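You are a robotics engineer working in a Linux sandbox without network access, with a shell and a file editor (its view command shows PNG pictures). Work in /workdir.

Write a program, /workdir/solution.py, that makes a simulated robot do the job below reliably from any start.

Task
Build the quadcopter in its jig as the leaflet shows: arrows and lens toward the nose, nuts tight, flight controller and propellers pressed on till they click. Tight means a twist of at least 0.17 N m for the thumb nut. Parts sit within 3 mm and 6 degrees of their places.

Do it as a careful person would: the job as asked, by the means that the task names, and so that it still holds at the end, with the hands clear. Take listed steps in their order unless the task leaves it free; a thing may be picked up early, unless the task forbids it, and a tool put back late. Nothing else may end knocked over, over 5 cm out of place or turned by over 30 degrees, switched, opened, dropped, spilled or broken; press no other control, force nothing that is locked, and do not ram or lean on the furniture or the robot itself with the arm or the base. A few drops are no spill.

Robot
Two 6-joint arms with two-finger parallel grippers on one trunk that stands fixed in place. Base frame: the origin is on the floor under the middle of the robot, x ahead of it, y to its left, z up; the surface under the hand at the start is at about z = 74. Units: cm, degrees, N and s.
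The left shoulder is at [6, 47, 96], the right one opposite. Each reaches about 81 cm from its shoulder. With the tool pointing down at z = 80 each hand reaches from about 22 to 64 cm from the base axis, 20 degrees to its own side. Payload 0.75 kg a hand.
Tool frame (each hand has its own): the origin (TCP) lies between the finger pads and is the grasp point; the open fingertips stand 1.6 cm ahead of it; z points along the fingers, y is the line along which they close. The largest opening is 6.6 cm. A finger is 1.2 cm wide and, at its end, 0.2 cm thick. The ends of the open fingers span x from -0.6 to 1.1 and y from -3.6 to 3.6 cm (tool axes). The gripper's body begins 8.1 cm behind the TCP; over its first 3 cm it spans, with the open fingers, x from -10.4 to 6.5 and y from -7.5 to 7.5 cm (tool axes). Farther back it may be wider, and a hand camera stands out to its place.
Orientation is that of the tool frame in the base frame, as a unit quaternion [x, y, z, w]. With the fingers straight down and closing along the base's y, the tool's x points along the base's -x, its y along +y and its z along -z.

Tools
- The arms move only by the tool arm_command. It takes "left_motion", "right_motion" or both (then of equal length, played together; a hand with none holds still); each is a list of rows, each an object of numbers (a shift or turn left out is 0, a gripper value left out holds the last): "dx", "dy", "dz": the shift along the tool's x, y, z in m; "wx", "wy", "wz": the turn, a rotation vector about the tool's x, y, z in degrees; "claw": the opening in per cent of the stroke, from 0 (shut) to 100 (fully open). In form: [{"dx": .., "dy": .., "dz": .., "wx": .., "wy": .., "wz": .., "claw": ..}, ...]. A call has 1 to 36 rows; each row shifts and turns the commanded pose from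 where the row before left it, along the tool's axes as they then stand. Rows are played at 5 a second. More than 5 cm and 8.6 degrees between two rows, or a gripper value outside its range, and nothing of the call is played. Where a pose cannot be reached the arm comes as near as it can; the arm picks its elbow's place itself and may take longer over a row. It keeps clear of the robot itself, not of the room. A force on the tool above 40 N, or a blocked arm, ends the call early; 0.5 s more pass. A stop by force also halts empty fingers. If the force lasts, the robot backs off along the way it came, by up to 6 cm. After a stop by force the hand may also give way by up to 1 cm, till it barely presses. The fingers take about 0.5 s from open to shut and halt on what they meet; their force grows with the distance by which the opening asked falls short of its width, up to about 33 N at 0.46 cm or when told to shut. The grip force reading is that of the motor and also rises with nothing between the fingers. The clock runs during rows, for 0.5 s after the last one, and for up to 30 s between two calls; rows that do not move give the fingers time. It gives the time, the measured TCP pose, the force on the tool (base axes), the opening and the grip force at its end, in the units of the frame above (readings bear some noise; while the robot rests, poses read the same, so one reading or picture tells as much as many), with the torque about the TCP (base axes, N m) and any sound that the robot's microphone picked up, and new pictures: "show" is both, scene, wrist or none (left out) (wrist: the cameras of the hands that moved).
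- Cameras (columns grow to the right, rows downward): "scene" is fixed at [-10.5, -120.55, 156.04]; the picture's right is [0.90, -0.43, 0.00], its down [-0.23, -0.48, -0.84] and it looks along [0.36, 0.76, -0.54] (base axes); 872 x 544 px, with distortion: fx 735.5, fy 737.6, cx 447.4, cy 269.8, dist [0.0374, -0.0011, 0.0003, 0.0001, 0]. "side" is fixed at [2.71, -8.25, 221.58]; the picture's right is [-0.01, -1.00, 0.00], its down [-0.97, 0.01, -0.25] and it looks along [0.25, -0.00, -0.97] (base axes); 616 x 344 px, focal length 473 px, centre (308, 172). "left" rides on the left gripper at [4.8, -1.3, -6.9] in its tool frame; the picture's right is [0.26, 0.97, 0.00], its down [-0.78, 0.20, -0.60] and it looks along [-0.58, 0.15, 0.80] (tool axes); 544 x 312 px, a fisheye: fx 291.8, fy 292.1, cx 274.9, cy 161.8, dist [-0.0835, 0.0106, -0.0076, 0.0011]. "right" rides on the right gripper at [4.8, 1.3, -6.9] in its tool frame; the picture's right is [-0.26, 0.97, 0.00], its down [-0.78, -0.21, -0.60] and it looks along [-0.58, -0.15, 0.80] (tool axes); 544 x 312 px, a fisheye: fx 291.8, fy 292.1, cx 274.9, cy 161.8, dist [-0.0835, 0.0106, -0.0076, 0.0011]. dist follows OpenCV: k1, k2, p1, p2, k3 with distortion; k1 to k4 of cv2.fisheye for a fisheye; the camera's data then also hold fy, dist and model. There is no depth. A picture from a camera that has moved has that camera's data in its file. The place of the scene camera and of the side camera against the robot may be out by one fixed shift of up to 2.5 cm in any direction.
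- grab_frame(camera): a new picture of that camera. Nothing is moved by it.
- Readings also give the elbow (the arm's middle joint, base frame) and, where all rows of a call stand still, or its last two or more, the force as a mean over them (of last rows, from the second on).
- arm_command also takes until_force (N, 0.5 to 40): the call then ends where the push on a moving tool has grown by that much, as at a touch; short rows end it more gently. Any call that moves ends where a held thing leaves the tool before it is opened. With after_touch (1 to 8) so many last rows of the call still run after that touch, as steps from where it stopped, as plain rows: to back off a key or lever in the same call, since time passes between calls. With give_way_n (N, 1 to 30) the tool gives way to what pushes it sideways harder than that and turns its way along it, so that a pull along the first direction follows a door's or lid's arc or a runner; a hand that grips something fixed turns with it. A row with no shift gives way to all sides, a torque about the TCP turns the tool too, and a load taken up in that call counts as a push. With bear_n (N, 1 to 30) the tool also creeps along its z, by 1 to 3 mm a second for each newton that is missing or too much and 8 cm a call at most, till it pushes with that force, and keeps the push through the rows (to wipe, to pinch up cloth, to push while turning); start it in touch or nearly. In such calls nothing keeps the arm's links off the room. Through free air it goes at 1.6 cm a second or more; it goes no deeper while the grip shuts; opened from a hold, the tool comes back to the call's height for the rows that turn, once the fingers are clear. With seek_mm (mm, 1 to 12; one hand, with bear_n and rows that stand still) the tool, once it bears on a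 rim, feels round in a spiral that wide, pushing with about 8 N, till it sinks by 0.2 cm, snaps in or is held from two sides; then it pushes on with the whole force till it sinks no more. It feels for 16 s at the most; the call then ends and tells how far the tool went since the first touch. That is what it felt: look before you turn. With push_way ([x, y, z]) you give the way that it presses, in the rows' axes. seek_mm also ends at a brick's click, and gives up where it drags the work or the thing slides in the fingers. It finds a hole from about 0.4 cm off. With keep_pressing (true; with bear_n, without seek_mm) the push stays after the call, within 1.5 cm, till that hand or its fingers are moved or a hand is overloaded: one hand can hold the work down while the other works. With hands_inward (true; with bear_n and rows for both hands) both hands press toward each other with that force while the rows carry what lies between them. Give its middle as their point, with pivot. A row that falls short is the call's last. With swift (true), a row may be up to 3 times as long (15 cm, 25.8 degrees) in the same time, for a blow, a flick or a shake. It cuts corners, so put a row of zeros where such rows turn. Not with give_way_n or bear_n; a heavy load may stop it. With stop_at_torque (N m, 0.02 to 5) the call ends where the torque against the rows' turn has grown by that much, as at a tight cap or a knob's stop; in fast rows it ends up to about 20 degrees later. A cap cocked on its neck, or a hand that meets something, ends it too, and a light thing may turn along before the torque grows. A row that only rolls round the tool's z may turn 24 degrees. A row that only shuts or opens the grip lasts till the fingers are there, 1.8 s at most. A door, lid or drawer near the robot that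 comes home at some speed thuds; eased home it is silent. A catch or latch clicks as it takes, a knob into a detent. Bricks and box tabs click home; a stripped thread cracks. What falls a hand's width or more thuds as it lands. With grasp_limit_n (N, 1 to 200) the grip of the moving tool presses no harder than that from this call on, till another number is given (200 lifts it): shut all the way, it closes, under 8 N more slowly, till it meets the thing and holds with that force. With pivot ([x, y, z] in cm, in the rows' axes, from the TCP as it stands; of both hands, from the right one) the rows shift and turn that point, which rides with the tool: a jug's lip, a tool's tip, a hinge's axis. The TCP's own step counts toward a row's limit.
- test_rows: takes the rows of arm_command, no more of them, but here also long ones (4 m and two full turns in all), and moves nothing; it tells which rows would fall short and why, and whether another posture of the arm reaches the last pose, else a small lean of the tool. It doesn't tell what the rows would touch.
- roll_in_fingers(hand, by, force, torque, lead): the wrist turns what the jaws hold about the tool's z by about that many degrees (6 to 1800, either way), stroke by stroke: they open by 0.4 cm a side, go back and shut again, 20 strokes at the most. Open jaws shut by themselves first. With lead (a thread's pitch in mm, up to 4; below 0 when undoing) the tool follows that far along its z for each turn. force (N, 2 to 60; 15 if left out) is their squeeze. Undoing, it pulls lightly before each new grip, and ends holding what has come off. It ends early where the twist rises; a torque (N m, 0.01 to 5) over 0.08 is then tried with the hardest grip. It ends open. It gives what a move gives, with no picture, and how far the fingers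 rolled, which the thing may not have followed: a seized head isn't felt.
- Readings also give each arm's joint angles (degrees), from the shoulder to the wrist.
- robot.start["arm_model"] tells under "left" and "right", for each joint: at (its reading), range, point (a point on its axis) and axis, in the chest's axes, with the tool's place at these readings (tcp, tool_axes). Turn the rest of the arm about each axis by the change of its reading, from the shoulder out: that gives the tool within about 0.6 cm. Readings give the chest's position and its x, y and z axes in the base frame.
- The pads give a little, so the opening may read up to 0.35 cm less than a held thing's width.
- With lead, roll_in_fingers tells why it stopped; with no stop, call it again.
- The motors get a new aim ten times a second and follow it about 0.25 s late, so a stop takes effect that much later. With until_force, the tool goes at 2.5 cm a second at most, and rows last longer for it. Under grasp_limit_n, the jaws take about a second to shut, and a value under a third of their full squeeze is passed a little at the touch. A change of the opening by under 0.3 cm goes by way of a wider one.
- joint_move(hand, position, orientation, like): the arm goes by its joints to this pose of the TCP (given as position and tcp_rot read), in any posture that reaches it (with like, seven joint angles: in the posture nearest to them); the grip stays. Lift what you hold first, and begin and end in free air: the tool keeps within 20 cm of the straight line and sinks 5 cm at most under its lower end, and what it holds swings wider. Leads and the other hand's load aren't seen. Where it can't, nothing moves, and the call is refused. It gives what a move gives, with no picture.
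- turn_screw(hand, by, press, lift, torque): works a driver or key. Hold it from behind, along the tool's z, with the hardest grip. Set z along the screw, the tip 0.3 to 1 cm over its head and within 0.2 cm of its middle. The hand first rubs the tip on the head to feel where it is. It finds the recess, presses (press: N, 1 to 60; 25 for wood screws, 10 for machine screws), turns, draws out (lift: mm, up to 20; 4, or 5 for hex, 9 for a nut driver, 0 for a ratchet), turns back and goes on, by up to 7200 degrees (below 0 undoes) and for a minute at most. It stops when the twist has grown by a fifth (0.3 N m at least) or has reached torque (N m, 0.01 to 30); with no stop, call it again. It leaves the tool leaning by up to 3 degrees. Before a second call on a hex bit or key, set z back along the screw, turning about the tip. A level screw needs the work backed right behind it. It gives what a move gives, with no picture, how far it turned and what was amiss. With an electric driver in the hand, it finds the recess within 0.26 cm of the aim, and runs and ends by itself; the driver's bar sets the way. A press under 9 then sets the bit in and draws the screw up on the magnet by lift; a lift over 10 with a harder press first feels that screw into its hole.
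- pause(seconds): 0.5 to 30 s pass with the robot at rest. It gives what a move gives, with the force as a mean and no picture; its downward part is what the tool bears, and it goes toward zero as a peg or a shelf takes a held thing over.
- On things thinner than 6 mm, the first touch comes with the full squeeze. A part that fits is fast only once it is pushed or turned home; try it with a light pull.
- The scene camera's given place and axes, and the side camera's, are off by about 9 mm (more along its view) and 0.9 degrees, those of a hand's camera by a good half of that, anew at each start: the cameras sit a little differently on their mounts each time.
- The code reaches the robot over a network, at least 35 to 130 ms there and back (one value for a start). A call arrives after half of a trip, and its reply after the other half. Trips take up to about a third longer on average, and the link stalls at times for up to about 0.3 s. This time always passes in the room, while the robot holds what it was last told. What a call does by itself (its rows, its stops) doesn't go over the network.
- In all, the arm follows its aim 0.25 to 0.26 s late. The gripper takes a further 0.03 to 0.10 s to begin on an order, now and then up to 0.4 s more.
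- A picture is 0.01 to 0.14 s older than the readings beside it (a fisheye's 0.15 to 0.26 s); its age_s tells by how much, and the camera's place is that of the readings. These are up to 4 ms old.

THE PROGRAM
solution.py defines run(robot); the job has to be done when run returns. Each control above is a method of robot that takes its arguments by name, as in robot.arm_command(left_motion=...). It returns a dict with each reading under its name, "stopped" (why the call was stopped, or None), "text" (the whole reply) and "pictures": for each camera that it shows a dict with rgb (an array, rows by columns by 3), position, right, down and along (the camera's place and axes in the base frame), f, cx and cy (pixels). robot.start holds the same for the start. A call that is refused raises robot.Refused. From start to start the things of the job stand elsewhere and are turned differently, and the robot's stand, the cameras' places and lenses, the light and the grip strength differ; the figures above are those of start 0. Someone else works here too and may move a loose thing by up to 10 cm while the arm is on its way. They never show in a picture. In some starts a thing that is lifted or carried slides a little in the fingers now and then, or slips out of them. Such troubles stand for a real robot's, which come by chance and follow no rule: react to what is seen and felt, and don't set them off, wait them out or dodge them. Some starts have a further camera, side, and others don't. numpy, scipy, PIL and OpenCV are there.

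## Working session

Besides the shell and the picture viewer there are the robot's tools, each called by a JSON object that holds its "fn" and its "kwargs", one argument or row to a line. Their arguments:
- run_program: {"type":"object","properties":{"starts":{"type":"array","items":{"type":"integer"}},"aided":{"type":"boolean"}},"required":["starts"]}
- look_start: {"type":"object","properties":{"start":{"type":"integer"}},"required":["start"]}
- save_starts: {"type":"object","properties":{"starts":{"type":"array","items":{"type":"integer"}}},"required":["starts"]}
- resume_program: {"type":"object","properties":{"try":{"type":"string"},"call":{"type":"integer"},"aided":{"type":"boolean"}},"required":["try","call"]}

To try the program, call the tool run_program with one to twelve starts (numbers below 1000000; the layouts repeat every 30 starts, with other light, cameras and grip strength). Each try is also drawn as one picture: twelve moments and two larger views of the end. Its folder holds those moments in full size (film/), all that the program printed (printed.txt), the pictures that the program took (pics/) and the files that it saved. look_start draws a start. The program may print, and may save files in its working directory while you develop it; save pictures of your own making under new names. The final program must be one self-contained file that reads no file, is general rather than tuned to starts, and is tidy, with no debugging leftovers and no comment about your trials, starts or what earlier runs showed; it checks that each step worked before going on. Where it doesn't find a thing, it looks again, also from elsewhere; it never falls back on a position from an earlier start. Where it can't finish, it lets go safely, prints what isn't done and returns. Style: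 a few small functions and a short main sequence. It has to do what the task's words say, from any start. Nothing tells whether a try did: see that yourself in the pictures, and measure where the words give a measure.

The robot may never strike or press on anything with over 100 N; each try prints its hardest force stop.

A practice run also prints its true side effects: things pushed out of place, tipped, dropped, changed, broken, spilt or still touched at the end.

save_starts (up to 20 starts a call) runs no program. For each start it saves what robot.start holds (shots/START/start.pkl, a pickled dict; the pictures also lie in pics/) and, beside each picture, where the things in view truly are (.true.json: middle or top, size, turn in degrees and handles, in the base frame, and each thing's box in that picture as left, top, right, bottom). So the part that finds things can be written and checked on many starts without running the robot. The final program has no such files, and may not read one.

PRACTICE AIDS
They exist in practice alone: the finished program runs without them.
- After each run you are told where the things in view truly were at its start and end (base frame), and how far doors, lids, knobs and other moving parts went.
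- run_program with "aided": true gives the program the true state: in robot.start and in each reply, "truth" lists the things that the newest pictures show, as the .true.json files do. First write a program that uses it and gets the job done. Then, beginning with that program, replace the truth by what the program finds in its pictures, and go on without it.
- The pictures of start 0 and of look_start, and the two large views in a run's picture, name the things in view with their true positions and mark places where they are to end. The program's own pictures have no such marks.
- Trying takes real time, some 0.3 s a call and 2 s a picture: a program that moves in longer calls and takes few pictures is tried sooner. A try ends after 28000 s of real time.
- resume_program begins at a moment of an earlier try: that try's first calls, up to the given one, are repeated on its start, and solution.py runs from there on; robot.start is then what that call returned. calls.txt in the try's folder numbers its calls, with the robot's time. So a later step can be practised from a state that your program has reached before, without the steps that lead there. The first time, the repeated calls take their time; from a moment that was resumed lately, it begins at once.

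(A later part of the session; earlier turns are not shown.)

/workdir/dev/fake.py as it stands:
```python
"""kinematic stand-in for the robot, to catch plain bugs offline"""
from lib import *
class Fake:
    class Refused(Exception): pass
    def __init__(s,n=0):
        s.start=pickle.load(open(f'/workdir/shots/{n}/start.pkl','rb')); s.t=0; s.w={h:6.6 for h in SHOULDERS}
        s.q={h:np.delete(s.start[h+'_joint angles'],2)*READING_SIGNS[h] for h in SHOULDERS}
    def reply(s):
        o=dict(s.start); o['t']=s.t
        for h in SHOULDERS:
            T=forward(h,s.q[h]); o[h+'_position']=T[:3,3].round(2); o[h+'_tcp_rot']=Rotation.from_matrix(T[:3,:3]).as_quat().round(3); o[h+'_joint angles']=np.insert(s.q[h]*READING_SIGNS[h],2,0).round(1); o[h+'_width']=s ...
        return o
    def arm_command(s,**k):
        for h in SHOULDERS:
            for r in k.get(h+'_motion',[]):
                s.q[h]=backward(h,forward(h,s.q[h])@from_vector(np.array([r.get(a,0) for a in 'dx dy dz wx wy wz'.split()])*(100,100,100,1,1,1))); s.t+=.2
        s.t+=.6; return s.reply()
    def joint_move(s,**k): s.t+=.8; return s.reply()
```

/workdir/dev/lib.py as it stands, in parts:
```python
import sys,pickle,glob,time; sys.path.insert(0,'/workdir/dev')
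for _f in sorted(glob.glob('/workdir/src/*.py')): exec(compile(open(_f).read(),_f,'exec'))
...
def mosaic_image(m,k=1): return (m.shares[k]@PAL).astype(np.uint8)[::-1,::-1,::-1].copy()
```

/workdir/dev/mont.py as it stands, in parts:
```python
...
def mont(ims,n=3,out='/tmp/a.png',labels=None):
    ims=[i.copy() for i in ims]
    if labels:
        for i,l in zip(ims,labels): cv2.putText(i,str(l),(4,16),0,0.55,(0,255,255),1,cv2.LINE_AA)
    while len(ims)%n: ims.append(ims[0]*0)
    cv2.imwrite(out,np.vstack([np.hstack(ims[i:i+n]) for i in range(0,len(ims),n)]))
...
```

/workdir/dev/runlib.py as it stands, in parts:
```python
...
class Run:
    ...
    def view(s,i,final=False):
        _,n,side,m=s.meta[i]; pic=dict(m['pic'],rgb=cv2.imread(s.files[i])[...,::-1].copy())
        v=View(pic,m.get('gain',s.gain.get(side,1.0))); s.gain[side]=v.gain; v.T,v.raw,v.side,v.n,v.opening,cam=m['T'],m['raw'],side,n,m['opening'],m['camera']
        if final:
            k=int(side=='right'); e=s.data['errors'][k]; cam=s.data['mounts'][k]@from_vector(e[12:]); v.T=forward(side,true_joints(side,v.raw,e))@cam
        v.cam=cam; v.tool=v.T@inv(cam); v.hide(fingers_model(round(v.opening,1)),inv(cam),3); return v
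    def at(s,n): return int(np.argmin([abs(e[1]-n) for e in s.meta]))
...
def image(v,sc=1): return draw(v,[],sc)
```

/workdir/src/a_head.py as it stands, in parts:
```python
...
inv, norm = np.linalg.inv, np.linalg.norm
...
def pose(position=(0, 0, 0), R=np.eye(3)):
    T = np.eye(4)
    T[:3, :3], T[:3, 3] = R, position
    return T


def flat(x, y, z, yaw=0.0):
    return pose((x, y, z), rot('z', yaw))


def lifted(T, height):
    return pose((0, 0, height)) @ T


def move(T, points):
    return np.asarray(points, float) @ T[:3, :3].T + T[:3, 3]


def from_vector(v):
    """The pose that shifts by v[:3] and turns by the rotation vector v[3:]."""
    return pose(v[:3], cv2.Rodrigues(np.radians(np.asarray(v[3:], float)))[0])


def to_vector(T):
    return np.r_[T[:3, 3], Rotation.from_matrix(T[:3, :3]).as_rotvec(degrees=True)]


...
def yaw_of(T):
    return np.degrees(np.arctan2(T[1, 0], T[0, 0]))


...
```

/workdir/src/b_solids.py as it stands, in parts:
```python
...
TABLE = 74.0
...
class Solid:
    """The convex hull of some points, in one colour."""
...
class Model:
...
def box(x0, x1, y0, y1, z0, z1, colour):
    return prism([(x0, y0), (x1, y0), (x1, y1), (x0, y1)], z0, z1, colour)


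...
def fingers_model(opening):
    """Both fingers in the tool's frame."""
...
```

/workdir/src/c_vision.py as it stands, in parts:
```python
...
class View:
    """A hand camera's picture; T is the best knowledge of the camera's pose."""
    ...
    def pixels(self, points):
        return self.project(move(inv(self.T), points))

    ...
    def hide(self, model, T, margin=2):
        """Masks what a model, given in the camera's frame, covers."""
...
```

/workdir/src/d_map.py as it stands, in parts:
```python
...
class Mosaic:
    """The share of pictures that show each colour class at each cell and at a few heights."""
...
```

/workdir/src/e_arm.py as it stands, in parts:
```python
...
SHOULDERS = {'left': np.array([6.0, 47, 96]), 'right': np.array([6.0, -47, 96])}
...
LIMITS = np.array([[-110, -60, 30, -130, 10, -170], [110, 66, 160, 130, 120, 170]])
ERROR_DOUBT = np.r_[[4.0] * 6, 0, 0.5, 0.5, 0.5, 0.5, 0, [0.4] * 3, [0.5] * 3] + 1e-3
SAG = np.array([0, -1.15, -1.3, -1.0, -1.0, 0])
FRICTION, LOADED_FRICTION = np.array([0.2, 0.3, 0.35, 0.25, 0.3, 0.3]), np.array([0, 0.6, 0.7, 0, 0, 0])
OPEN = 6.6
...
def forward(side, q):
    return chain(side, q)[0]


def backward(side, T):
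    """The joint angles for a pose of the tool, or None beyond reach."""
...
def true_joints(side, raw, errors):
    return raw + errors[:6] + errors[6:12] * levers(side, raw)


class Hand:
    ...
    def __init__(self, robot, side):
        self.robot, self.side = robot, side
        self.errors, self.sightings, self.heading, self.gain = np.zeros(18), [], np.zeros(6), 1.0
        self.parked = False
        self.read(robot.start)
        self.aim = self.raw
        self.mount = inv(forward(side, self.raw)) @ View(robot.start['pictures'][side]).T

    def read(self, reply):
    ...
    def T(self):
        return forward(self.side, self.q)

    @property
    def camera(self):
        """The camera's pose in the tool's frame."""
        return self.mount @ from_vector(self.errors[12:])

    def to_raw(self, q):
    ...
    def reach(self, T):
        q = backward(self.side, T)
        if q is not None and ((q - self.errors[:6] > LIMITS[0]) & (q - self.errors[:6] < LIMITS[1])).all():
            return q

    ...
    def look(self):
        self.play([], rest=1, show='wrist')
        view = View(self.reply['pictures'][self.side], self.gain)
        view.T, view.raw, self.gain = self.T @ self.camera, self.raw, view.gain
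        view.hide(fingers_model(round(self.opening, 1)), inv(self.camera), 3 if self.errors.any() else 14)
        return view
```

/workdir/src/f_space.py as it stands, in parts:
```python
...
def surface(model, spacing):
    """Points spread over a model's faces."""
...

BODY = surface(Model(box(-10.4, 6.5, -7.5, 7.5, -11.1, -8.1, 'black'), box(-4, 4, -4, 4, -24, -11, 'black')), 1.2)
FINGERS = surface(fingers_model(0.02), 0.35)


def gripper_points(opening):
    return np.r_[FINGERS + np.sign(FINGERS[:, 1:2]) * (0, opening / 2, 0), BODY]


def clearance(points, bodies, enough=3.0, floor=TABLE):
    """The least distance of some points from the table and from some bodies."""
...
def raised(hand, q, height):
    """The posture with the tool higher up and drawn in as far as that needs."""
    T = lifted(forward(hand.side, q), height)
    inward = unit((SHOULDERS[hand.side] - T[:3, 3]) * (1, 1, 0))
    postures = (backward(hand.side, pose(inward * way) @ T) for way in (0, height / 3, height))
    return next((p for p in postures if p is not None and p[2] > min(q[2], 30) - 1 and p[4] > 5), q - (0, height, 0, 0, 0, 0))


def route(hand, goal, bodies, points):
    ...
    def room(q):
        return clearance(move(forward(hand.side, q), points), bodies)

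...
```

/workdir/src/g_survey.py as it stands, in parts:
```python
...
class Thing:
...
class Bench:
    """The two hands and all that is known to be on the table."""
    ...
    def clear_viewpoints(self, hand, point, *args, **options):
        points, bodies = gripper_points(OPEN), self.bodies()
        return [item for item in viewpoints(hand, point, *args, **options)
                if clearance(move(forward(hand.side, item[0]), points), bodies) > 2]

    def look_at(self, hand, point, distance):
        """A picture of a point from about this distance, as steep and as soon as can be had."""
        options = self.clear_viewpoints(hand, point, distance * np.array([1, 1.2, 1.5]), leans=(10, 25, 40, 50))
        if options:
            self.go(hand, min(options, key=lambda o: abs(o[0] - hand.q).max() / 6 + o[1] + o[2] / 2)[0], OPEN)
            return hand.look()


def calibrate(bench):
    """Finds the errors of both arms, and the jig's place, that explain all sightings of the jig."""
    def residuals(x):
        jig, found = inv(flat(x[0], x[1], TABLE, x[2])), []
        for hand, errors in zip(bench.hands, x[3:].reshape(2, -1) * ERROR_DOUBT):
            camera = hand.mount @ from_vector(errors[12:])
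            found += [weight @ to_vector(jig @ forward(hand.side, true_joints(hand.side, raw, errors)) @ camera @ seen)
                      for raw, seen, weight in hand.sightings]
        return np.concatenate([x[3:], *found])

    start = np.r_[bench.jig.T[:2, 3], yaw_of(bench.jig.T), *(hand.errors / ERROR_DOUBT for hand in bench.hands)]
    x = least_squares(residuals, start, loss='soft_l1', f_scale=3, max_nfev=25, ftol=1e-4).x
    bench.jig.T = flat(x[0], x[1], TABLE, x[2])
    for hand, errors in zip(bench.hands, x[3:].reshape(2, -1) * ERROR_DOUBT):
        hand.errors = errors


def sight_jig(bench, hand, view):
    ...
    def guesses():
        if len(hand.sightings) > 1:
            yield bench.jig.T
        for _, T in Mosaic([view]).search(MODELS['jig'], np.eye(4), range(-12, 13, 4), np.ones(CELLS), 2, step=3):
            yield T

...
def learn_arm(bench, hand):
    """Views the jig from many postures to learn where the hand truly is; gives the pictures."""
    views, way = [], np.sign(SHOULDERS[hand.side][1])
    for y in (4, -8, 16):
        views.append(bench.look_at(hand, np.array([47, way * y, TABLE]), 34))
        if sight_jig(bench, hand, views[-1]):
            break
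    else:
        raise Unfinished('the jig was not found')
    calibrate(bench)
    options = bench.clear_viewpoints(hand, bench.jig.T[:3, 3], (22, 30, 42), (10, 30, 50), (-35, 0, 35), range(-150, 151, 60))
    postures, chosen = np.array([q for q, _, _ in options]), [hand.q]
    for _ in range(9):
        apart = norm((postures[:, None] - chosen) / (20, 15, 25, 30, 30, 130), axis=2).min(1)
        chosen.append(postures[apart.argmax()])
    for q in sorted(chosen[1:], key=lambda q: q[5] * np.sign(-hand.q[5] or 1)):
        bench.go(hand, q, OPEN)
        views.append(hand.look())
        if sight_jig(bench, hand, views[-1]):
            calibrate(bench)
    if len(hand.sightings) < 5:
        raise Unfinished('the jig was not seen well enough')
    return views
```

```bash
cd /workdir; cat > /tmp/t.py <<'E'
import sys; sys.path.insert(0,'/workdir/dev')
from runlib import *
r=Run('008_start0'); o=r.data['out']
import PIL.Image, PIL.ImageDraw
ims=[]
for k,v in o.items():
    v=np.array(v); im=np.full((420,700,3),255,np.uint8); n=len(v); A=v[:,1:7]; R=v[:,7:13]; R=R-R[0]+A[0]*(k in('pause','slow'))
    cols=[(0,0,0),(0,0,255),(0,150,0),(200,0,200),(255,0,0),(0,180,200)]
    sc=55 
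    for y in range(-3,4): cv2.line(im,(0,210-y*sc),(700,210-y*sc),(220,220,220))
    for j in range(6):
        pts=np.c_[np.linspace(10,690,n),210-(R[:,j])*sc].astype(np.int32); cv2.polylines(im,[pts],False,cols[j],1,cv2.LINE_AA)
        for p in pts: cv2.circle(im,tuple(p.tolist()),2,cols[j],-1)
        if k==j: cv2.polylines(im,[np.c_[np.linspace(10,690,n),210-(A[:,j]-A[0,j])*sc].astype(np.int32)],False,(130,130,130),1,cv2.LINE_AA)
    cv2.putText(im,str(k),(5,20),0,.7,(0,0,0)); ims.append(im)
mont(ims,3)
v=np.array(o['pause']); print((v[:18,1:7]-v[:18,7:13]).round(2))
v=np.array(o['slow']); print((v[:,1:7]-v[:,7:13]).round(2))
E
python3 /tmp/t.py
cat > /tmp/t2.py <<'E'
import sys; sys.path.insert(0,'/workdir/dev')
from runlib import *
for d in ('007_start0','007_start13'):
  r=Run(d); J0=r.data['jig']
  for name,ex in dict(none=[0]*7,z=[0,0,1,0,0,0,0],xyz=[1,1,1,0,0,0,0],tilt=[0,0,0,1,1,0,0],scale=[0]*6+[.02],all=[1,1,1,1,1,0,.02]).items():
    def res(x,raw_out=False):
        J=inv(flat(x[0],x[1],TABLE,x[2])); out=[x[3:]]; R=[]
        for k,side in enumerate(('left','right')):
            p=x[3:].reshape(2,-1)[k]; e=p[:18]*ERROR_DOUBT; cam=r.data['mounts'][k]@from_vector(e[12:]); b=p[18:]*ex; B=pose(SHOULDERS[side])@from_vector(b[:6])@pose(-SHOULDERS[side])
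            for raw,seen,w in r.data['sightings'][k]:
                s2=seen.copy(); s2[:3,3]*=1+b[6]
                v=to_vector(J@B@forward(side,true_joints(side,raw,e))@cam@s2); out.append(w@v); R.append(v)
        return np.array(R) if raw_out else np.concatenate(out)
    x0=np.r_[J0[:2,3],yaw_of(J0),*[np.r_[e/ERROR_DOUBT,np.zeros(7)] for e in r.data['errors']]]
    s=least_squares(res,x0); p=s.x[3:].reshape(2,-1)
    print(d,name,round(2*s.cost),np.sqrt((res(s.x,True)**2).mean(0)),s.x[:3],(p[:,18:]*ex).round(3).tolist() if name!='none' else '')
    if name in('z','all'): print((p[:,:18]*ERROR_DOUBT).round(2))
E
python3 /tmp/t2.py
```

```text
[[ 0.48 -0.18 -0.44  0.23  0.21  0.6 ]
 [ 0.47 -0.19 -0.59  0.21  0.27  0.6 ]
 [ 0.46 -0.18 -0.66  0.2   0.31  0.6 ]
 [ 0.45 -0.21 -0.66  0.19  0.28  0.49]
 [ 0.44 -0.24 -0.68  0.19  0.29  0.49]
 [ 0.42 -0.24 -0.7   0.18  0.29  0.48]
 [ 0.41 -0.26 -0.71  0.18  0.3   0.48]
 [ 0.41 -0.28 -0.7   0.18  0.28  0.47]
 [ 0.41 -0.28 -0.72  0.16  0.29  0.48]
 [-0.19 -1.91 -1.62 -0.15  0.15 -0.42]
 [-0.14 -1.86 -1.45 -0.16  0.13 -0.35]
 [-0.15 -1.83 -1.42 -0.14  0.15 -0.35]
 [-0.16 -1.82 -1.38 -0.14  0.17 -0.36]
 [-0.13 -1.8  -1.33 -0.18  0.18 -0.33]
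 [-0.12 -1.78 -1.27 -0.18  0.17 -0.33]
 [-0.11 -1.77 -1.26 -0.17  0.16 -0.33]
 [-0.1  -1.75 -1.22 -0.17  0.16 -0.32]
 [-0.1  -1.72 -1.24 -0.17  0.11 -0.32]]
[[ 0.19 -0.5  -0.33 -0.06  0.35  0.29]
 [ 0.21 -0.45 -0.52  0.08  0.49  0.23]
 [ 0.3  -0.52 -0.22  0.17  0.17  0.19]
 [ 0.29 -0.37 -0.27  0.41  0.37  0.22]
 [-0.27 -2.01 -0.88  0.01 -0.23 -0.43]
 [-0.24 -2.13 -0.98  0.1  -0.15 -0.2 ]
 [-0.26 -2.14 -0.91  0.14 -0.13 -0.05]
 [-0.26 -1.9  -1.14 -0.25  0.21  0.02]
 [ 0.39 -0.18 -0.59 -0.15  0.46  0.18]
 [ 0.33 -0.5  -0.49  0.15  0.18  0.26]
 [ 0.32 -0.19 -0.58  0.23  0.47  0.36]
 [ 0.45 -0.59 -0.38  0.09 -0.03  0.41]
 [-0.21 -2.02 -1.05 -0.13  0.09 -0.32]
 [-0.32 -2.14 -0.79 -0.12 -0.04 -0.21]
 [-0.23 -1.96 -0.87 -0.16  0.02  0.17]
 [-0.2  -2.14 -0.95 -0.18 -0.11  0.19]
 [ 0.46 -0.51 -0.21 -0.02  0.4   0.52]
 [ 0.32 -0.61 -0.1   0.04  0.25  0.27]
 [ 0.37 -0.52 -0.27  0.17  0.39  0.22]
 [ 0.32 -0.4  -0.36  0.06  0.29  0.17]
 [-0.39 -1.82 -1.36  0.16  0.13 -0.18]
 [-0.32 -1.71 -1.52 -0.14  0.46 -0.05]
 [-0.26 -1.94 -1.01 -0.06 -0.11  0.09]
 [-0.19 -1.92 -0.89 -0.17 -0.11 -0.03]]
007_start0 none 84 [0.059 0.05  0.066 0.286 0.211 0.079] [46.388 -8.081 -0.094] 
007_start0 z 36 [0.055 0.055 0.058 0.128 0.151 0.055] [46.254 -8.087 -0.068] [[0.0, 0.0, -0.544, 0.0, 0.0, -0.0, -0.0], [0.0, 0.0, -0.606, 0.0, 0.0, -0.0, -0.0]]
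[[-0.53 -0.03  0.13  1.18 -1.27 -0.74  0.   -0.16 -0.04 -0.01  0.14 -0.   -0.12  0.19 -0.45 -0.3   0.02  0.02]
 [ 0.82  0.19 -0.64 -2.38 -0.11 -2.86 -0.   -0.17  0.3   0.45  0.    0.   -0.54  0.03 -0.93 -0.41  0.3   0.26]]
007_start0 xyz 36 [0.055 0.055 0.058 0.119 0.155 0.053] [46.273 -8.094 -0.088] [[0.01, -0.031, -0.548, 0.0, 0.0, -0.0, -0.0], [-0.01, 0.031, -0.608, -0.0, 0.0, -0.0, 0.0]]
007_start0 tilt 63 [0.06  0.051 0.061 0.221 0.215 0.097] [46.251 -8.185 -0.118] [[-0.0, 0.0, -0.0, 0.16, 0.262, -0.0, -0.0], [-0.0, -0.0, 0.0, -0.428, 0.548, -0.0, -0.0]]
007_start0 scale 77 [0.054 0.049 0.08  0.275 0.208 0.082] [46.4   -8.086 -0.108] [[0.0, 0.0, -0.0, 0.0, 0.0, 0.0, -0.007], [0.0, -0.0, 0.0, 0.0, 0.0, -0.0, -0.008]]
007_start0 all 25 [0.046 0.048 0.05  0.082 0.094 0.057] [46.308 -8.166 -0.136] [[0.005, -0.129, -0.465, 0.018, 0.198, -0.0, -0.004], [-0.005, 0.129, -0.473, -0.212, 0.447, -0.0, -0.006]]
[[-0.42 -0.09  0.16  1.18 -1.27 -0.55 -0.   -0.21 -0.05 -0.09  0.16 -0.   -0.14  0.15 -0.3  -0.31  0.07  0.06]
 [ 0.56 -0.41 -0.44 -2.38 -0.1  -3.07 -0.   -0.04  0.21  0.05 -0.08 -0.   -0.49 -0.02 -0.73 -0.4   0.22  0.19]]
007_start13 none 46 [0.05  0.041 0.05  0.213 0.205 0.063] [50.996 -8.003 -0.02 ] 
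007_start13 z 28 [0.047 0.036 0.048 0.106 0.129 0.047] [50.833 -8.051 -0.1  ] [[-0.0, 0.0, -0.481, -0.0, -0.0, -0.0, -0.0], [-0.0, 0.0, -0.402, 0.0, -0.0, 0.0, 0.0]]
[[-0.06 -0.29  0.36 -0.02 -0.08  3.44  0.    0.05 -0.04 -0.09 -0.05 -0.    0.06  0.58  0.54 -0.43  0.49  0.42]
 [-0.87 -0.45  0.34  1.99  0.3  -1.76  0.    0.19  0.15 -0.33 -0.17  0.   -0.35  0.32  0.01 -0.34  0.    0.03]]
007_start13 xyz 28 [0.047 0.037 0.049 0.115 0.129 0.051] [50.802 -8.017 -0.053] [[-0.032, 0.054, -0.476, 0.0, 0.0, -0.0, 0.0], [0.032, -0.054, -0.402, 0.0, 0.0, -0.0, -0.0]]
007_start13 tilt 44 [0.05  0.038 0.05  0.241 0.166 0.071] [51.007 -7.961  0.029] [[-0.0, 0.0, -0.0, 0.186, -0.002, 0.0, 0.0], [0.0, 0.0, 0.0, 0.042, -0.16, 0.0, 0.0]]
007_start13 scale 45 [0.052 0.038 0.049 0.213 0.21  0.061] [50.991 -7.992 -0.01 ] [[0.0, -0.0, 0.0, -0.0, 0.0, 0.0, -0.003], [0.0, -0.0, -0.0, -0.0, 0.0, -0.0, 0.0]]
007_start13 all 23 [0.047 0.034 0.047 0.113 0.089 0.053] [50.807 -7.972 -0.028] [[-0.029, 0.102, -0.493, -0.042, -0.161, 0.0, -0.002], [0.029, -0.102, -0.487, 0.122, -0.351, 0.0, 0.0]]
[[-0.1  -0.07  0.32 -0.03 -0.08  3.32  0.   -0.02 -0.04  0.01  0.06  0.    0.06  0.55  0.58 -0.44  0.47  0.4 ]
 [-0.65  0.04  0.19  1.99  0.29 -1.61  0.    0.04  0.19  0.   -0.08 -0.   -0.34  0.32  0.   -0.33  0.03  0.05]]
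```

View /tmp/a.png

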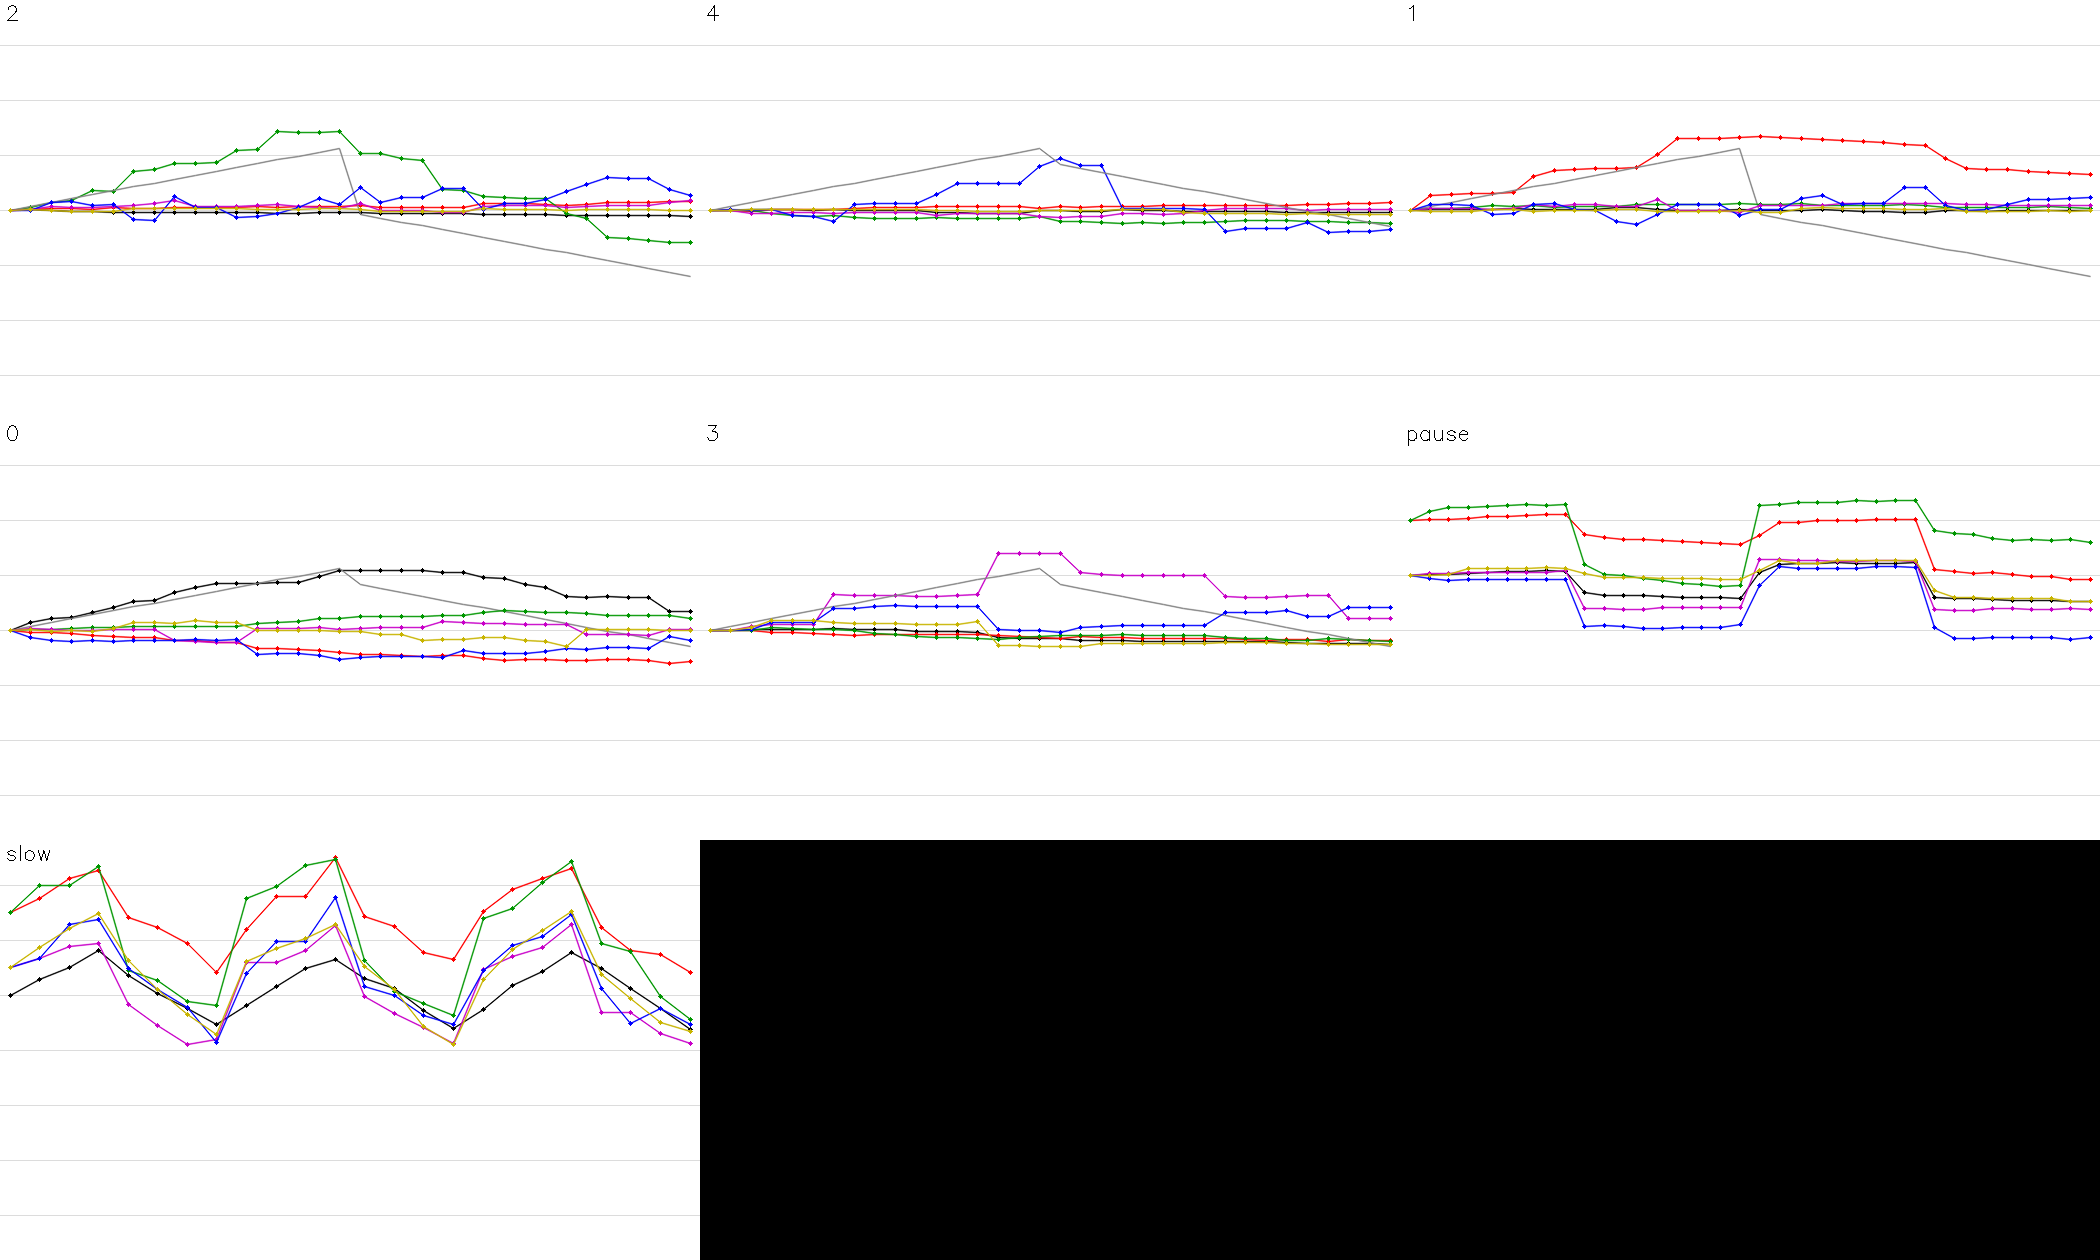

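```bash
cd /workdir; cat > /tmp/t.py <<'E'
import sys; sys.path.insert(0,'/workdir/dev')
from runlib import *
r=Run('007_start0'); oth=[e for e in r.log if e[0]=='other']; ims=[]
for e in oth:
    v=r.view(r.at(e[1]),True); v.rgb=255*(np.clip(v.rgb,0,255)/255)**0.55; im=image(v,1.3)
    for P,c in ((gripper_points(6.6)[:len(FINGERS):12],(0,255,0)),(np.array([(x,y,z) for x in(-10.4,6.5) for y in(-7.5,7.5) for z in(-8.1,-11.1)]),(0,0,255)),(np.array([[4.8,1.3,-6.9]]),(255,0,255))):
        for p in v.pixels(move(e[2],P)): cv2.circle(im,tuple(np.rint((np.array([543,311])-p)*1.3).astype(int).tolist()),1 if len(P)>9 else 3,c,-1)
    ims.append(im)
print(len(ims)); mont(ims,3)
E
python3 /tmp/t.py
```

```text
8
```

View /tmp/a.png

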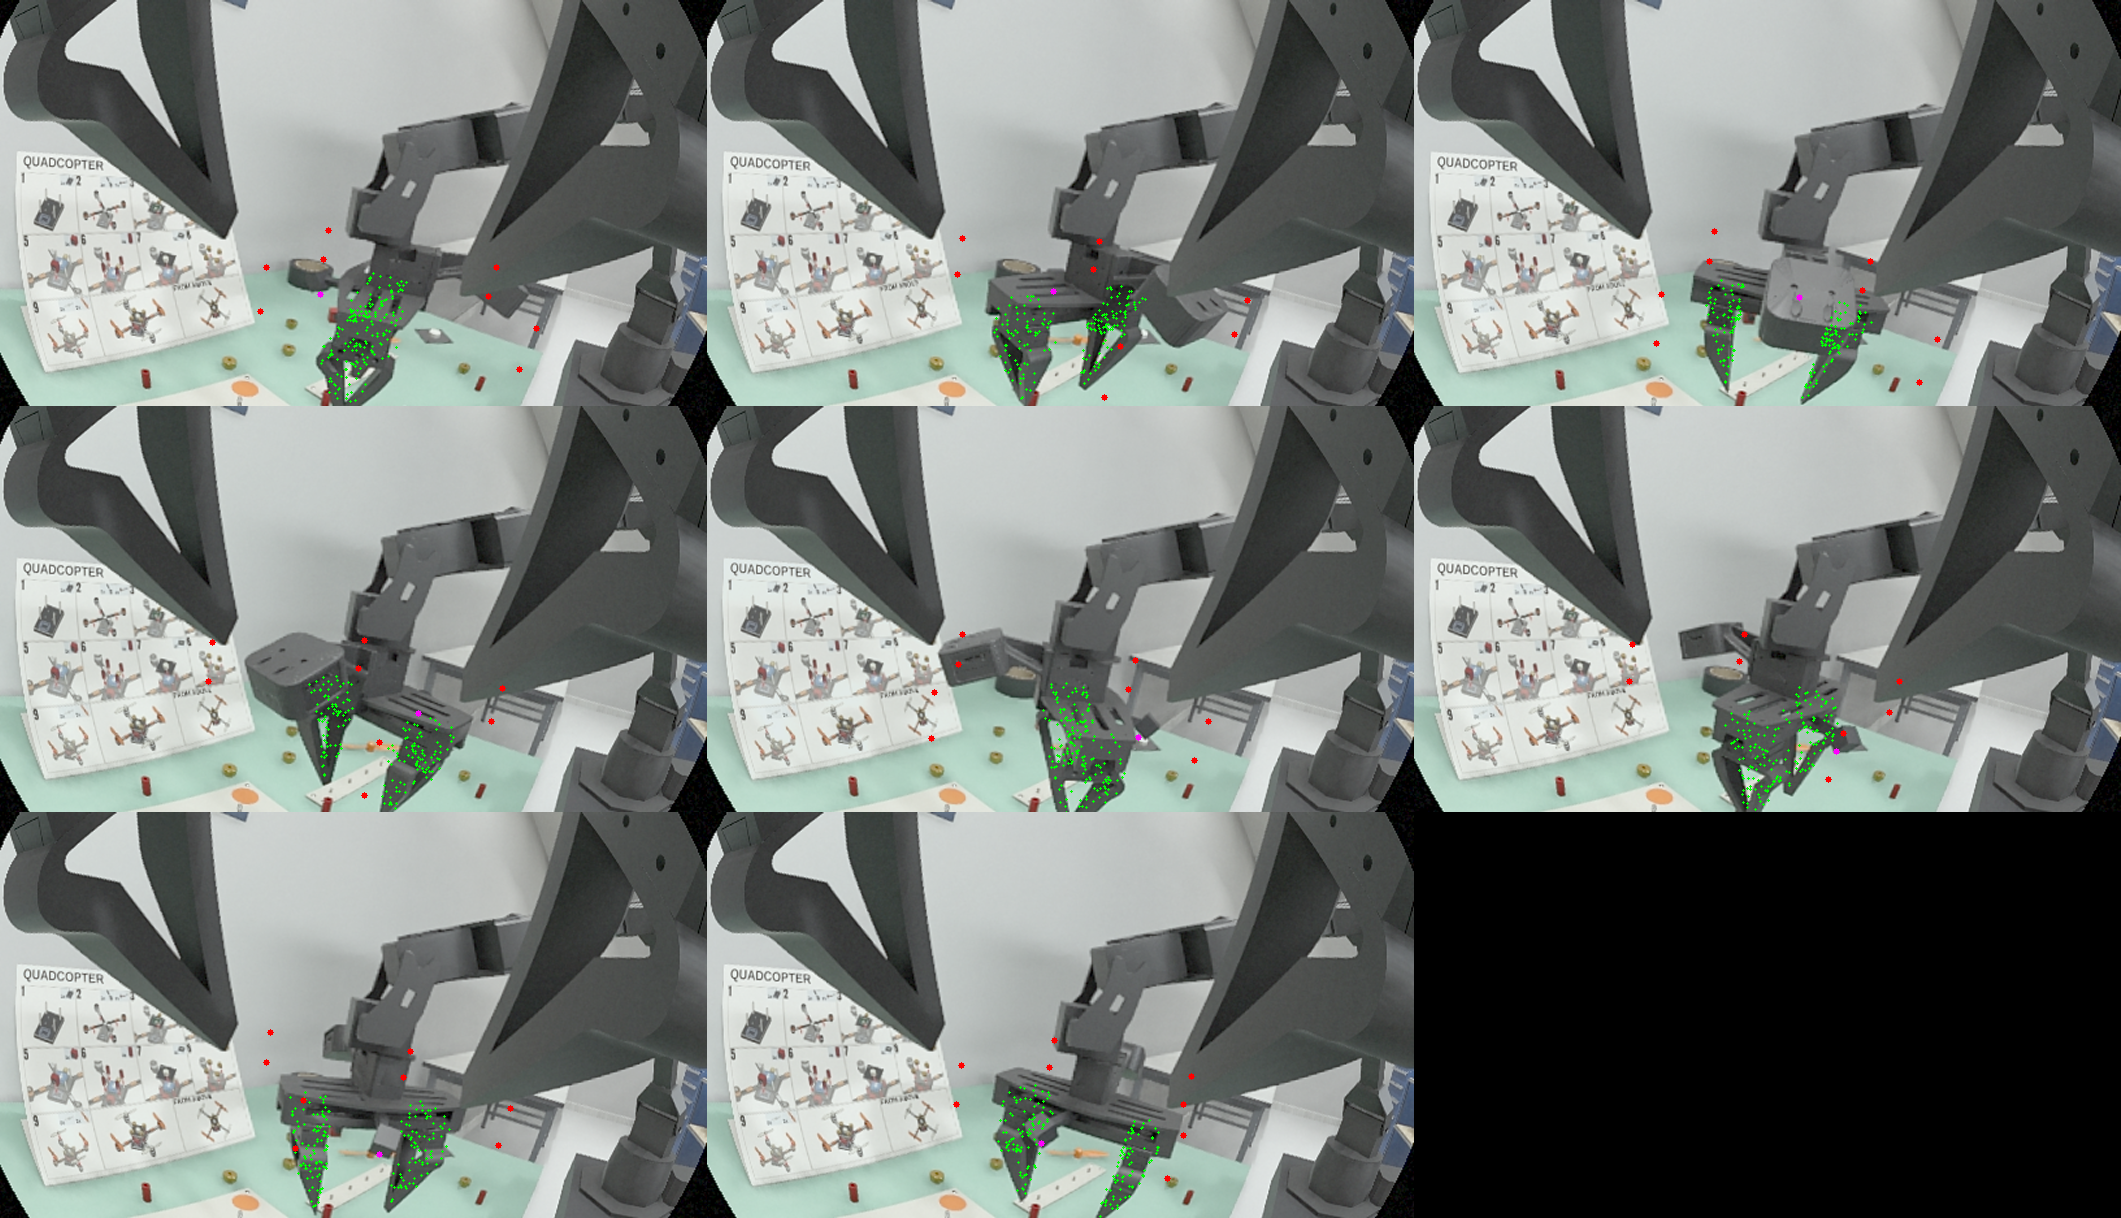

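```bash
cd /workdir; python3 - <<'E'
s=open('/workdir/src/f_space.py').read()
s=s.replace("""BODY = surface(Model(box(-10.4, 6.5, -7.5, 7.5, -11.1, -8.1, 'black'), box(-4, 4, -4, 4, -24, -11, 'black')), 1.2)
FINGERS = surface(fingers_model(0.02), 0.35)
""","""GRIPPER = Model(box(-2.8, 2.8, -7.5, 7.5, -11, -8, 'black'), box(-10.4, -2, -3.3, 3.3, -13.5, -8, 'black'),
                box(2.8, 6.6, -2.8, 2.8, -9.5, -6, 'black'), box(-3.5, 3.5, -3.5, 3.5, -23, -11, 'black'))
BODY = surface(GRIPPER, 1.1)
FINGERS = np.r_[surface(Model(*fingers_model(0.02).solids[::2]), 0.35), surface(Model(*fingers_model(0.02).solids[1::2]), 0.7)]
""")
open('/workdir/src/f_space.py','w').write(s)
s=open('/workdir/src/e_arm.py').read()
s=s.replace("ERROR_DOUBT = np.r_[[4.0] * 6, 0, 0.5, 0.5, 0.5, 0.5, 0, [0.4] * 3, [0.5] * 3] + 1e-3","ERROR_DOUBT = np.r_[[4.0] * 6, 0, [0.3] * 4, 0, [0.5] * 6, 0.05, 0.05, 0.6, 0.3, 0.3] + 1e-3")
open('/workdir/src/e_arm.py','w').write(s)
E
cat > /tmp/t.py <<'E'
import sys; sys.path.insert(0,'/workdir/dev')
from runlib import *
r=Run('007_start0'); oth=[e for e in r.log if e[0]=='other']; ims=[]
for e in [oth[i] for i in (0,2,4,5,6,7)]:
    v=r.view(r.at(e[1]),True); v.rgb=255*(np.clip(v.rgb,0,255)/255)**0.55; im=image(v,2.5)
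    for a,b in GRIPPER.ends:
        p=v.pixels(move(e[2],np.linspace(a,b,5))); cv2.polylines(im,[np.rint((np.array([543,311])-p)*2.5).astype(np.int32)],False,(0,0,255),1,cv2.LINE_AA)
    ims.append(im[300:,440:1100])
print(len(FINGERS),len(BODY)); mont(ims,3)
E
python3 /tmp/t.py
```

```text
1489 844
```

View /tmp/a.png

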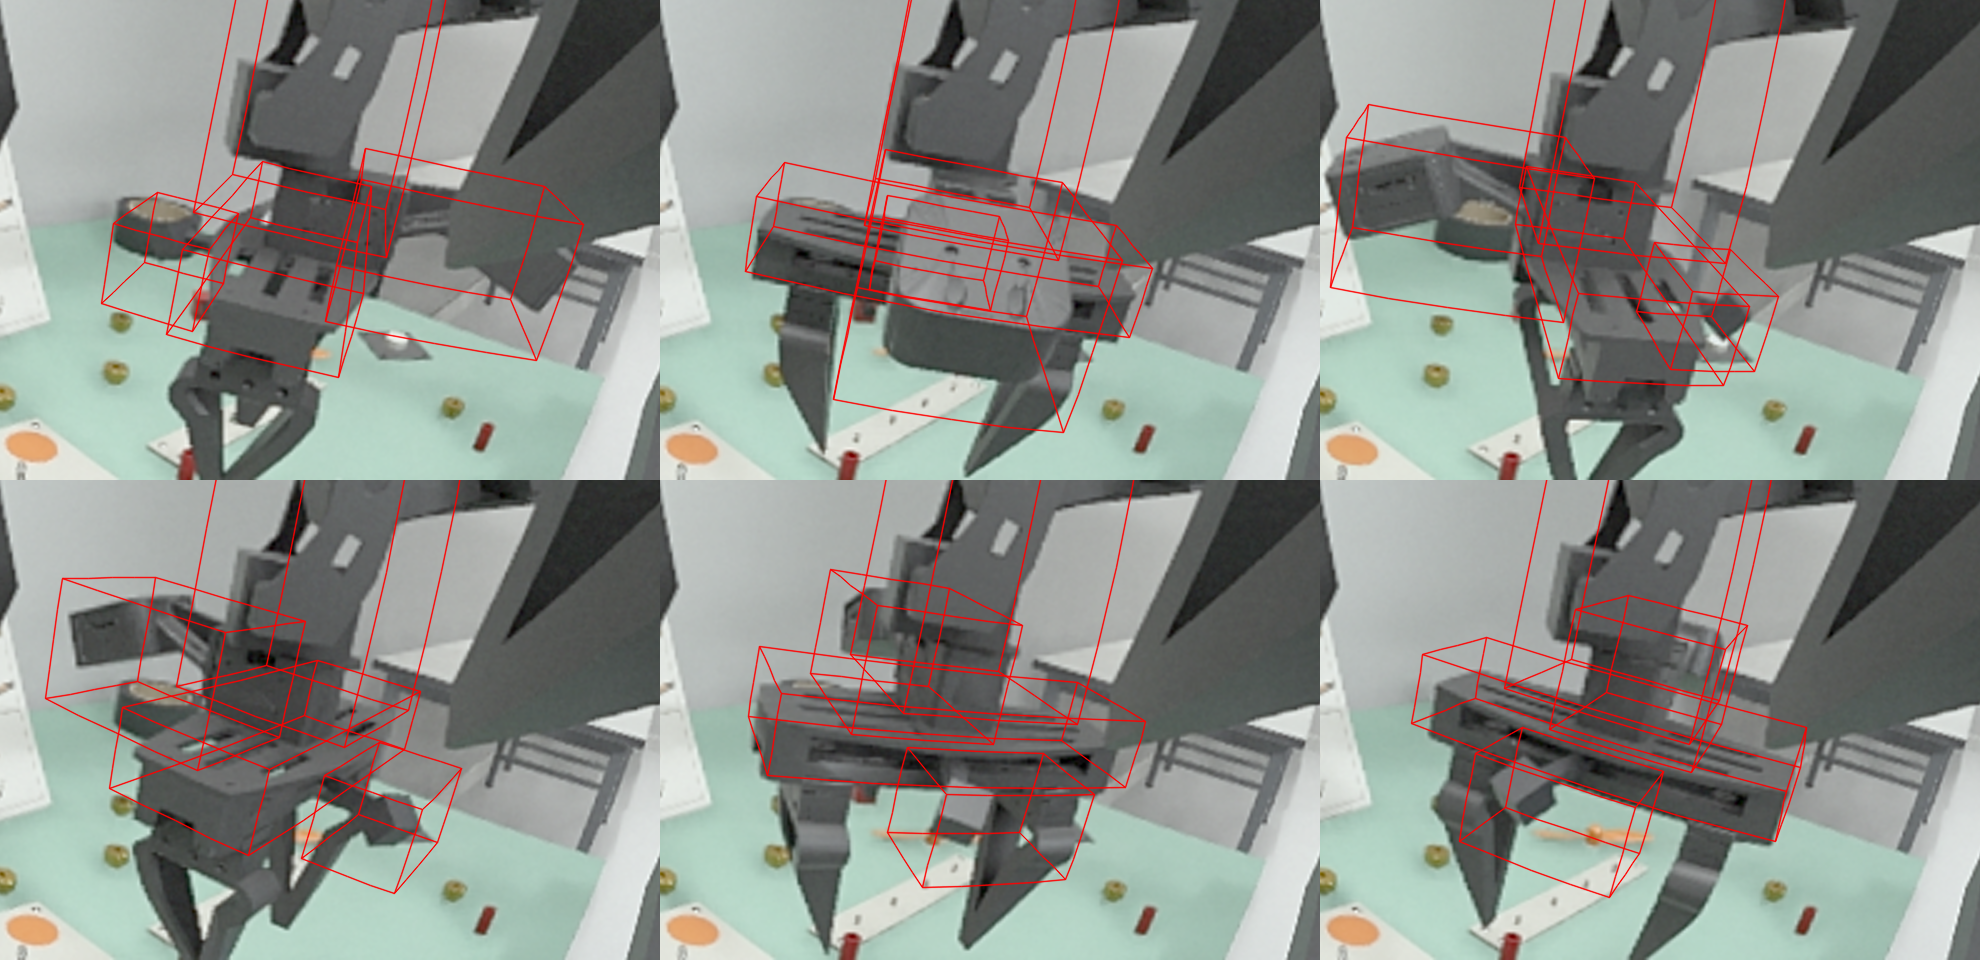

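```bash
cd /workdir; python3 - <<'E'
s=open('/workdir/src/f_space.py').read()
a=s.index("GRIPPER = "); b=s.index("BODY = ")
s=s[:a]+"""GRIPPER = Model(box(-2.6, 3.1, -7.5, 7.5, -10.5, -7.8, 'black'), box(-10.5, -2, -3.1, 3.1, -14, -9.5, 'black'),
                box(-3.5, 3.5, -3.5, 3.5, -23, -10.5, 'black'),
                Solid([(x, y, z) for x, z in ((3, -7.6), (5.2, -6.2), (6.7, -7.5), (5.5, -9.5)) for y in (-2.6, 2.6)], 'black'))
"""+s[b:]
s=s.replace("T = lifted(forward(hand.side, q), height)","T = lifted(forward(hand.side, q), height)")
s=s.replace("clearance(move(forward(hand.side, q), points), bodies)","clearance(move(hand.pose(q), points), bodies)")
open('/workdir/src/f_space.py','w').write(s)

s=open('/workdir/src/e_arm.py').read()
s=s.replace("ERROR_DOUBT = np.r_[[4.0] * 6, 0, [0.3] * 4, 0, [0.5] * 6, 0.05, 0.05, 0.6, 0.3, 0.3] + 1e-3",
"# An arm's errors: the joints' offsets, their give under weight, the camera's mount and the arm's height.\nERROR_DOUBT = np.r_[[4.0] * 6, 0, [0.3] * 4, 0, [0.5] * 6, 0.8] + 1e-3")
s=s.replace("SAG = np.array([0, -1.15, -1.3, -1.0, -1.0, 0])","SAG = np.array([0, -1.42, -1.1, -1.0, -1.0, 0])")
s=s.replace("np.array([0.2, 0.3, 0.35, 0.25, 0.3, 0.3]), np.array([0, 0.6, 0.7, 0, 0, 0])","np.array([0.27, 0.1, 0.15, 0.1, 0.12, 0.22]), np.array([0, 0.78, 0.45, 0, 0, 0])")
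s=s.replace("np.zeros(18), [], np.zeros(6), 1.0","np.zeros(19), [], np.zeros(6), 1.0")
s=s.replace("""        return forward(self.side, self.q)

    @property
    def camera(self):
        \"\"\"The camera's pose in the tool's frame.\"\"\"
        return self.mount @ from_vector(self.errors[12:])
""","""        return self.pose(self.q)

    @property
    def camera(self):
        \"\"\"The camera's pose in the tool's frame.\"\"\"
        return self.mount @ from_vector(self.errors[12:18])

    def pose(self, q):
        return lifted(forward(self.side, q), self.errors[18])

    def camera_at(self, raw):
        return self.pose(true_joints(self.side, raw, self.errors)) @ self.camera
""")
s=s.replace("        q = backward(self.side, T)\n        if q is not None and","        q = backward(self.side, lifted(T, -self.errors[18]))\n        if q is not None and")
s=s.replace("view.T, view.raw, self.gain = self.T @ self.camera, self.raw, view.gain","view.T, view.hand, view.raw, self.gain = self.camera_at(self.raw), self, self.raw, view.gain")
open('/workdir/src/e_arm.py','w').write(s)

s=open('/workdir/src/g_survey.py').read()
s=s.replace("clearance(move(forward(hand.side, item[0]), points), bodies)","clearance(move(hand.pose(item[0]), points), bodies)")
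s=s.replace("""            camera = hand.mount @ from_vector(errors[12:])
            found += [weight @ to_vector(jig @ forward(hand.side, true_joints(hand.side, raw, errors)) @ camera @ seen)
                      for raw, seen, weight in hand.sightings]
""","""            hand.errors = errors
            found += [weight @ to_vector(jig @ hand.camera_at(raw) @ seen) for raw, seen, weight in hand.sightings]
""")
s=s.replace("""    x = least_squares(residuals, start, loss='soft_l1', f_scale=3, max_nfev=25, ftol=1e-4).x
    bench.jig.T = flat(x[0], x[1], TABLE, x[2])
    for hand, errors in zip(bench.hands, x[3:].reshape(2, -1) * ERROR_DOUBT):
        hand.errors = errors
""","""    x = least_squares(residuals, start, loss='soft_l1', f_scale=3, max_nfev=25, ftol=1e-4).x
    bench.jig.T = flat(x[0], x[1], TABLE, x[2])
    residuals(x)
""")
s=s.replace("        if len(hand.sightings) > 1:\n","        if bench.jig:\n")
s=s.replace("""    for y in (4, -8, 16):
        views.append(bench.look_at(hand, np.array([47, way * y, TABLE]), 34))
""","""    for y in (0, -10, 10):
        middle = bench.jig.T[:3, 3] if bench.jig else np.array([48, 4 * way, TABLE])
        views.append(bench.look_at(hand, middle + (0, way * y, 0), 34))
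""")
open('/workdir/src/g_survey.py','w').write(s)
E
cat > dev/recal.py <<'E'
from runlib import *
from fake import Fake
def bench_of(d,cache=True):
    r=Run(d); b=Bench(Fake(0)); b.jig=Thing('jig',r.data['jig'])
    for k,h in enumerate(b.hands):
        h.mount=r.data['mounts'][k]; h.sightings=r.data['sightings'][k]; e=r.data['errors'][k]; h.errors=np.r_[e,np.zeros(19-len(e))]
    if len(r.data['errors'][0])<19: calibrate(b)
    return r,b
def view_of(r,b,i):
    _,n,side,m=r.meta[i]; h=b.hands[side=='right']; v=View(dict(m['pic'],rgb=cv2.imread(r.files[i])[...,::-1].copy()),h.gain); h.gain=v.gain
    v.T=h.camera_at(m['raw']); v.hand=h; v.raw=m['raw']; v.n=n; v.hide(fingers_model(round(m['opening'],1)),inv(h.camera),3); return v
E
cat > /tmp/t.py <<'E'
import sys; sys.path.insert(0,'/workdir/dev')
from recal import *
ims=[]
for d in ('007_start0','007_start13'):
    r,b=bench_of(d); vs=[view_of(r,b,i) for i in range(38)]; t=time.time(); m=Mosaic(vs); print(time.time()-t,[h.errors.round(2) for h in b.hands])
    pickle.dump((m.shares,m.weight),open(f'/tmp/{d}.pkl','wb'))
    ims.append(cv2.resize(mosaic_image(m,0),None,fx=2,fy=2))
mont(ims,1)
E
python3 /tmp/t.py
```

```text
3.915633201599121 [array([-0.54, -0.07,  0.13,  1.18, -1.27, -0.75,  0.  , -0.11, -0.01, -0.01,  0.07, -0.  , -0.12,  0.21, -0.47, -0.3 ,  0.03,  0.02, -0.55]), array([ 0.84,  0.17, -0.59, -2.38, -0.09, -2.82, -0.  , -0.16,  0.18,  0.21, -0.03,  0.  , -0.55,  0.04, -0.95, -0.42,  0.33,  0.24, -0.64])]
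3.6081855297088623 [array([-0.05, -0.27,  0.34, -0.02, -0.08,  3.44,  0.  ,  0.03, -0.01, -0.04, -0.02,  0.  ,  0.06,  0.58,  0.55, -0.42,  0.5 ,  0.42, -0.46]), array([-0.87, -0.39,  0.35,  1.99,  0.3 , -1.75, -0.  ,  0.15,  0.1 , -0.19, -0.05,  0.  , -0.35,  0.31,  0.03, -0.33,  0.01,  0.01, -0.37])]
```

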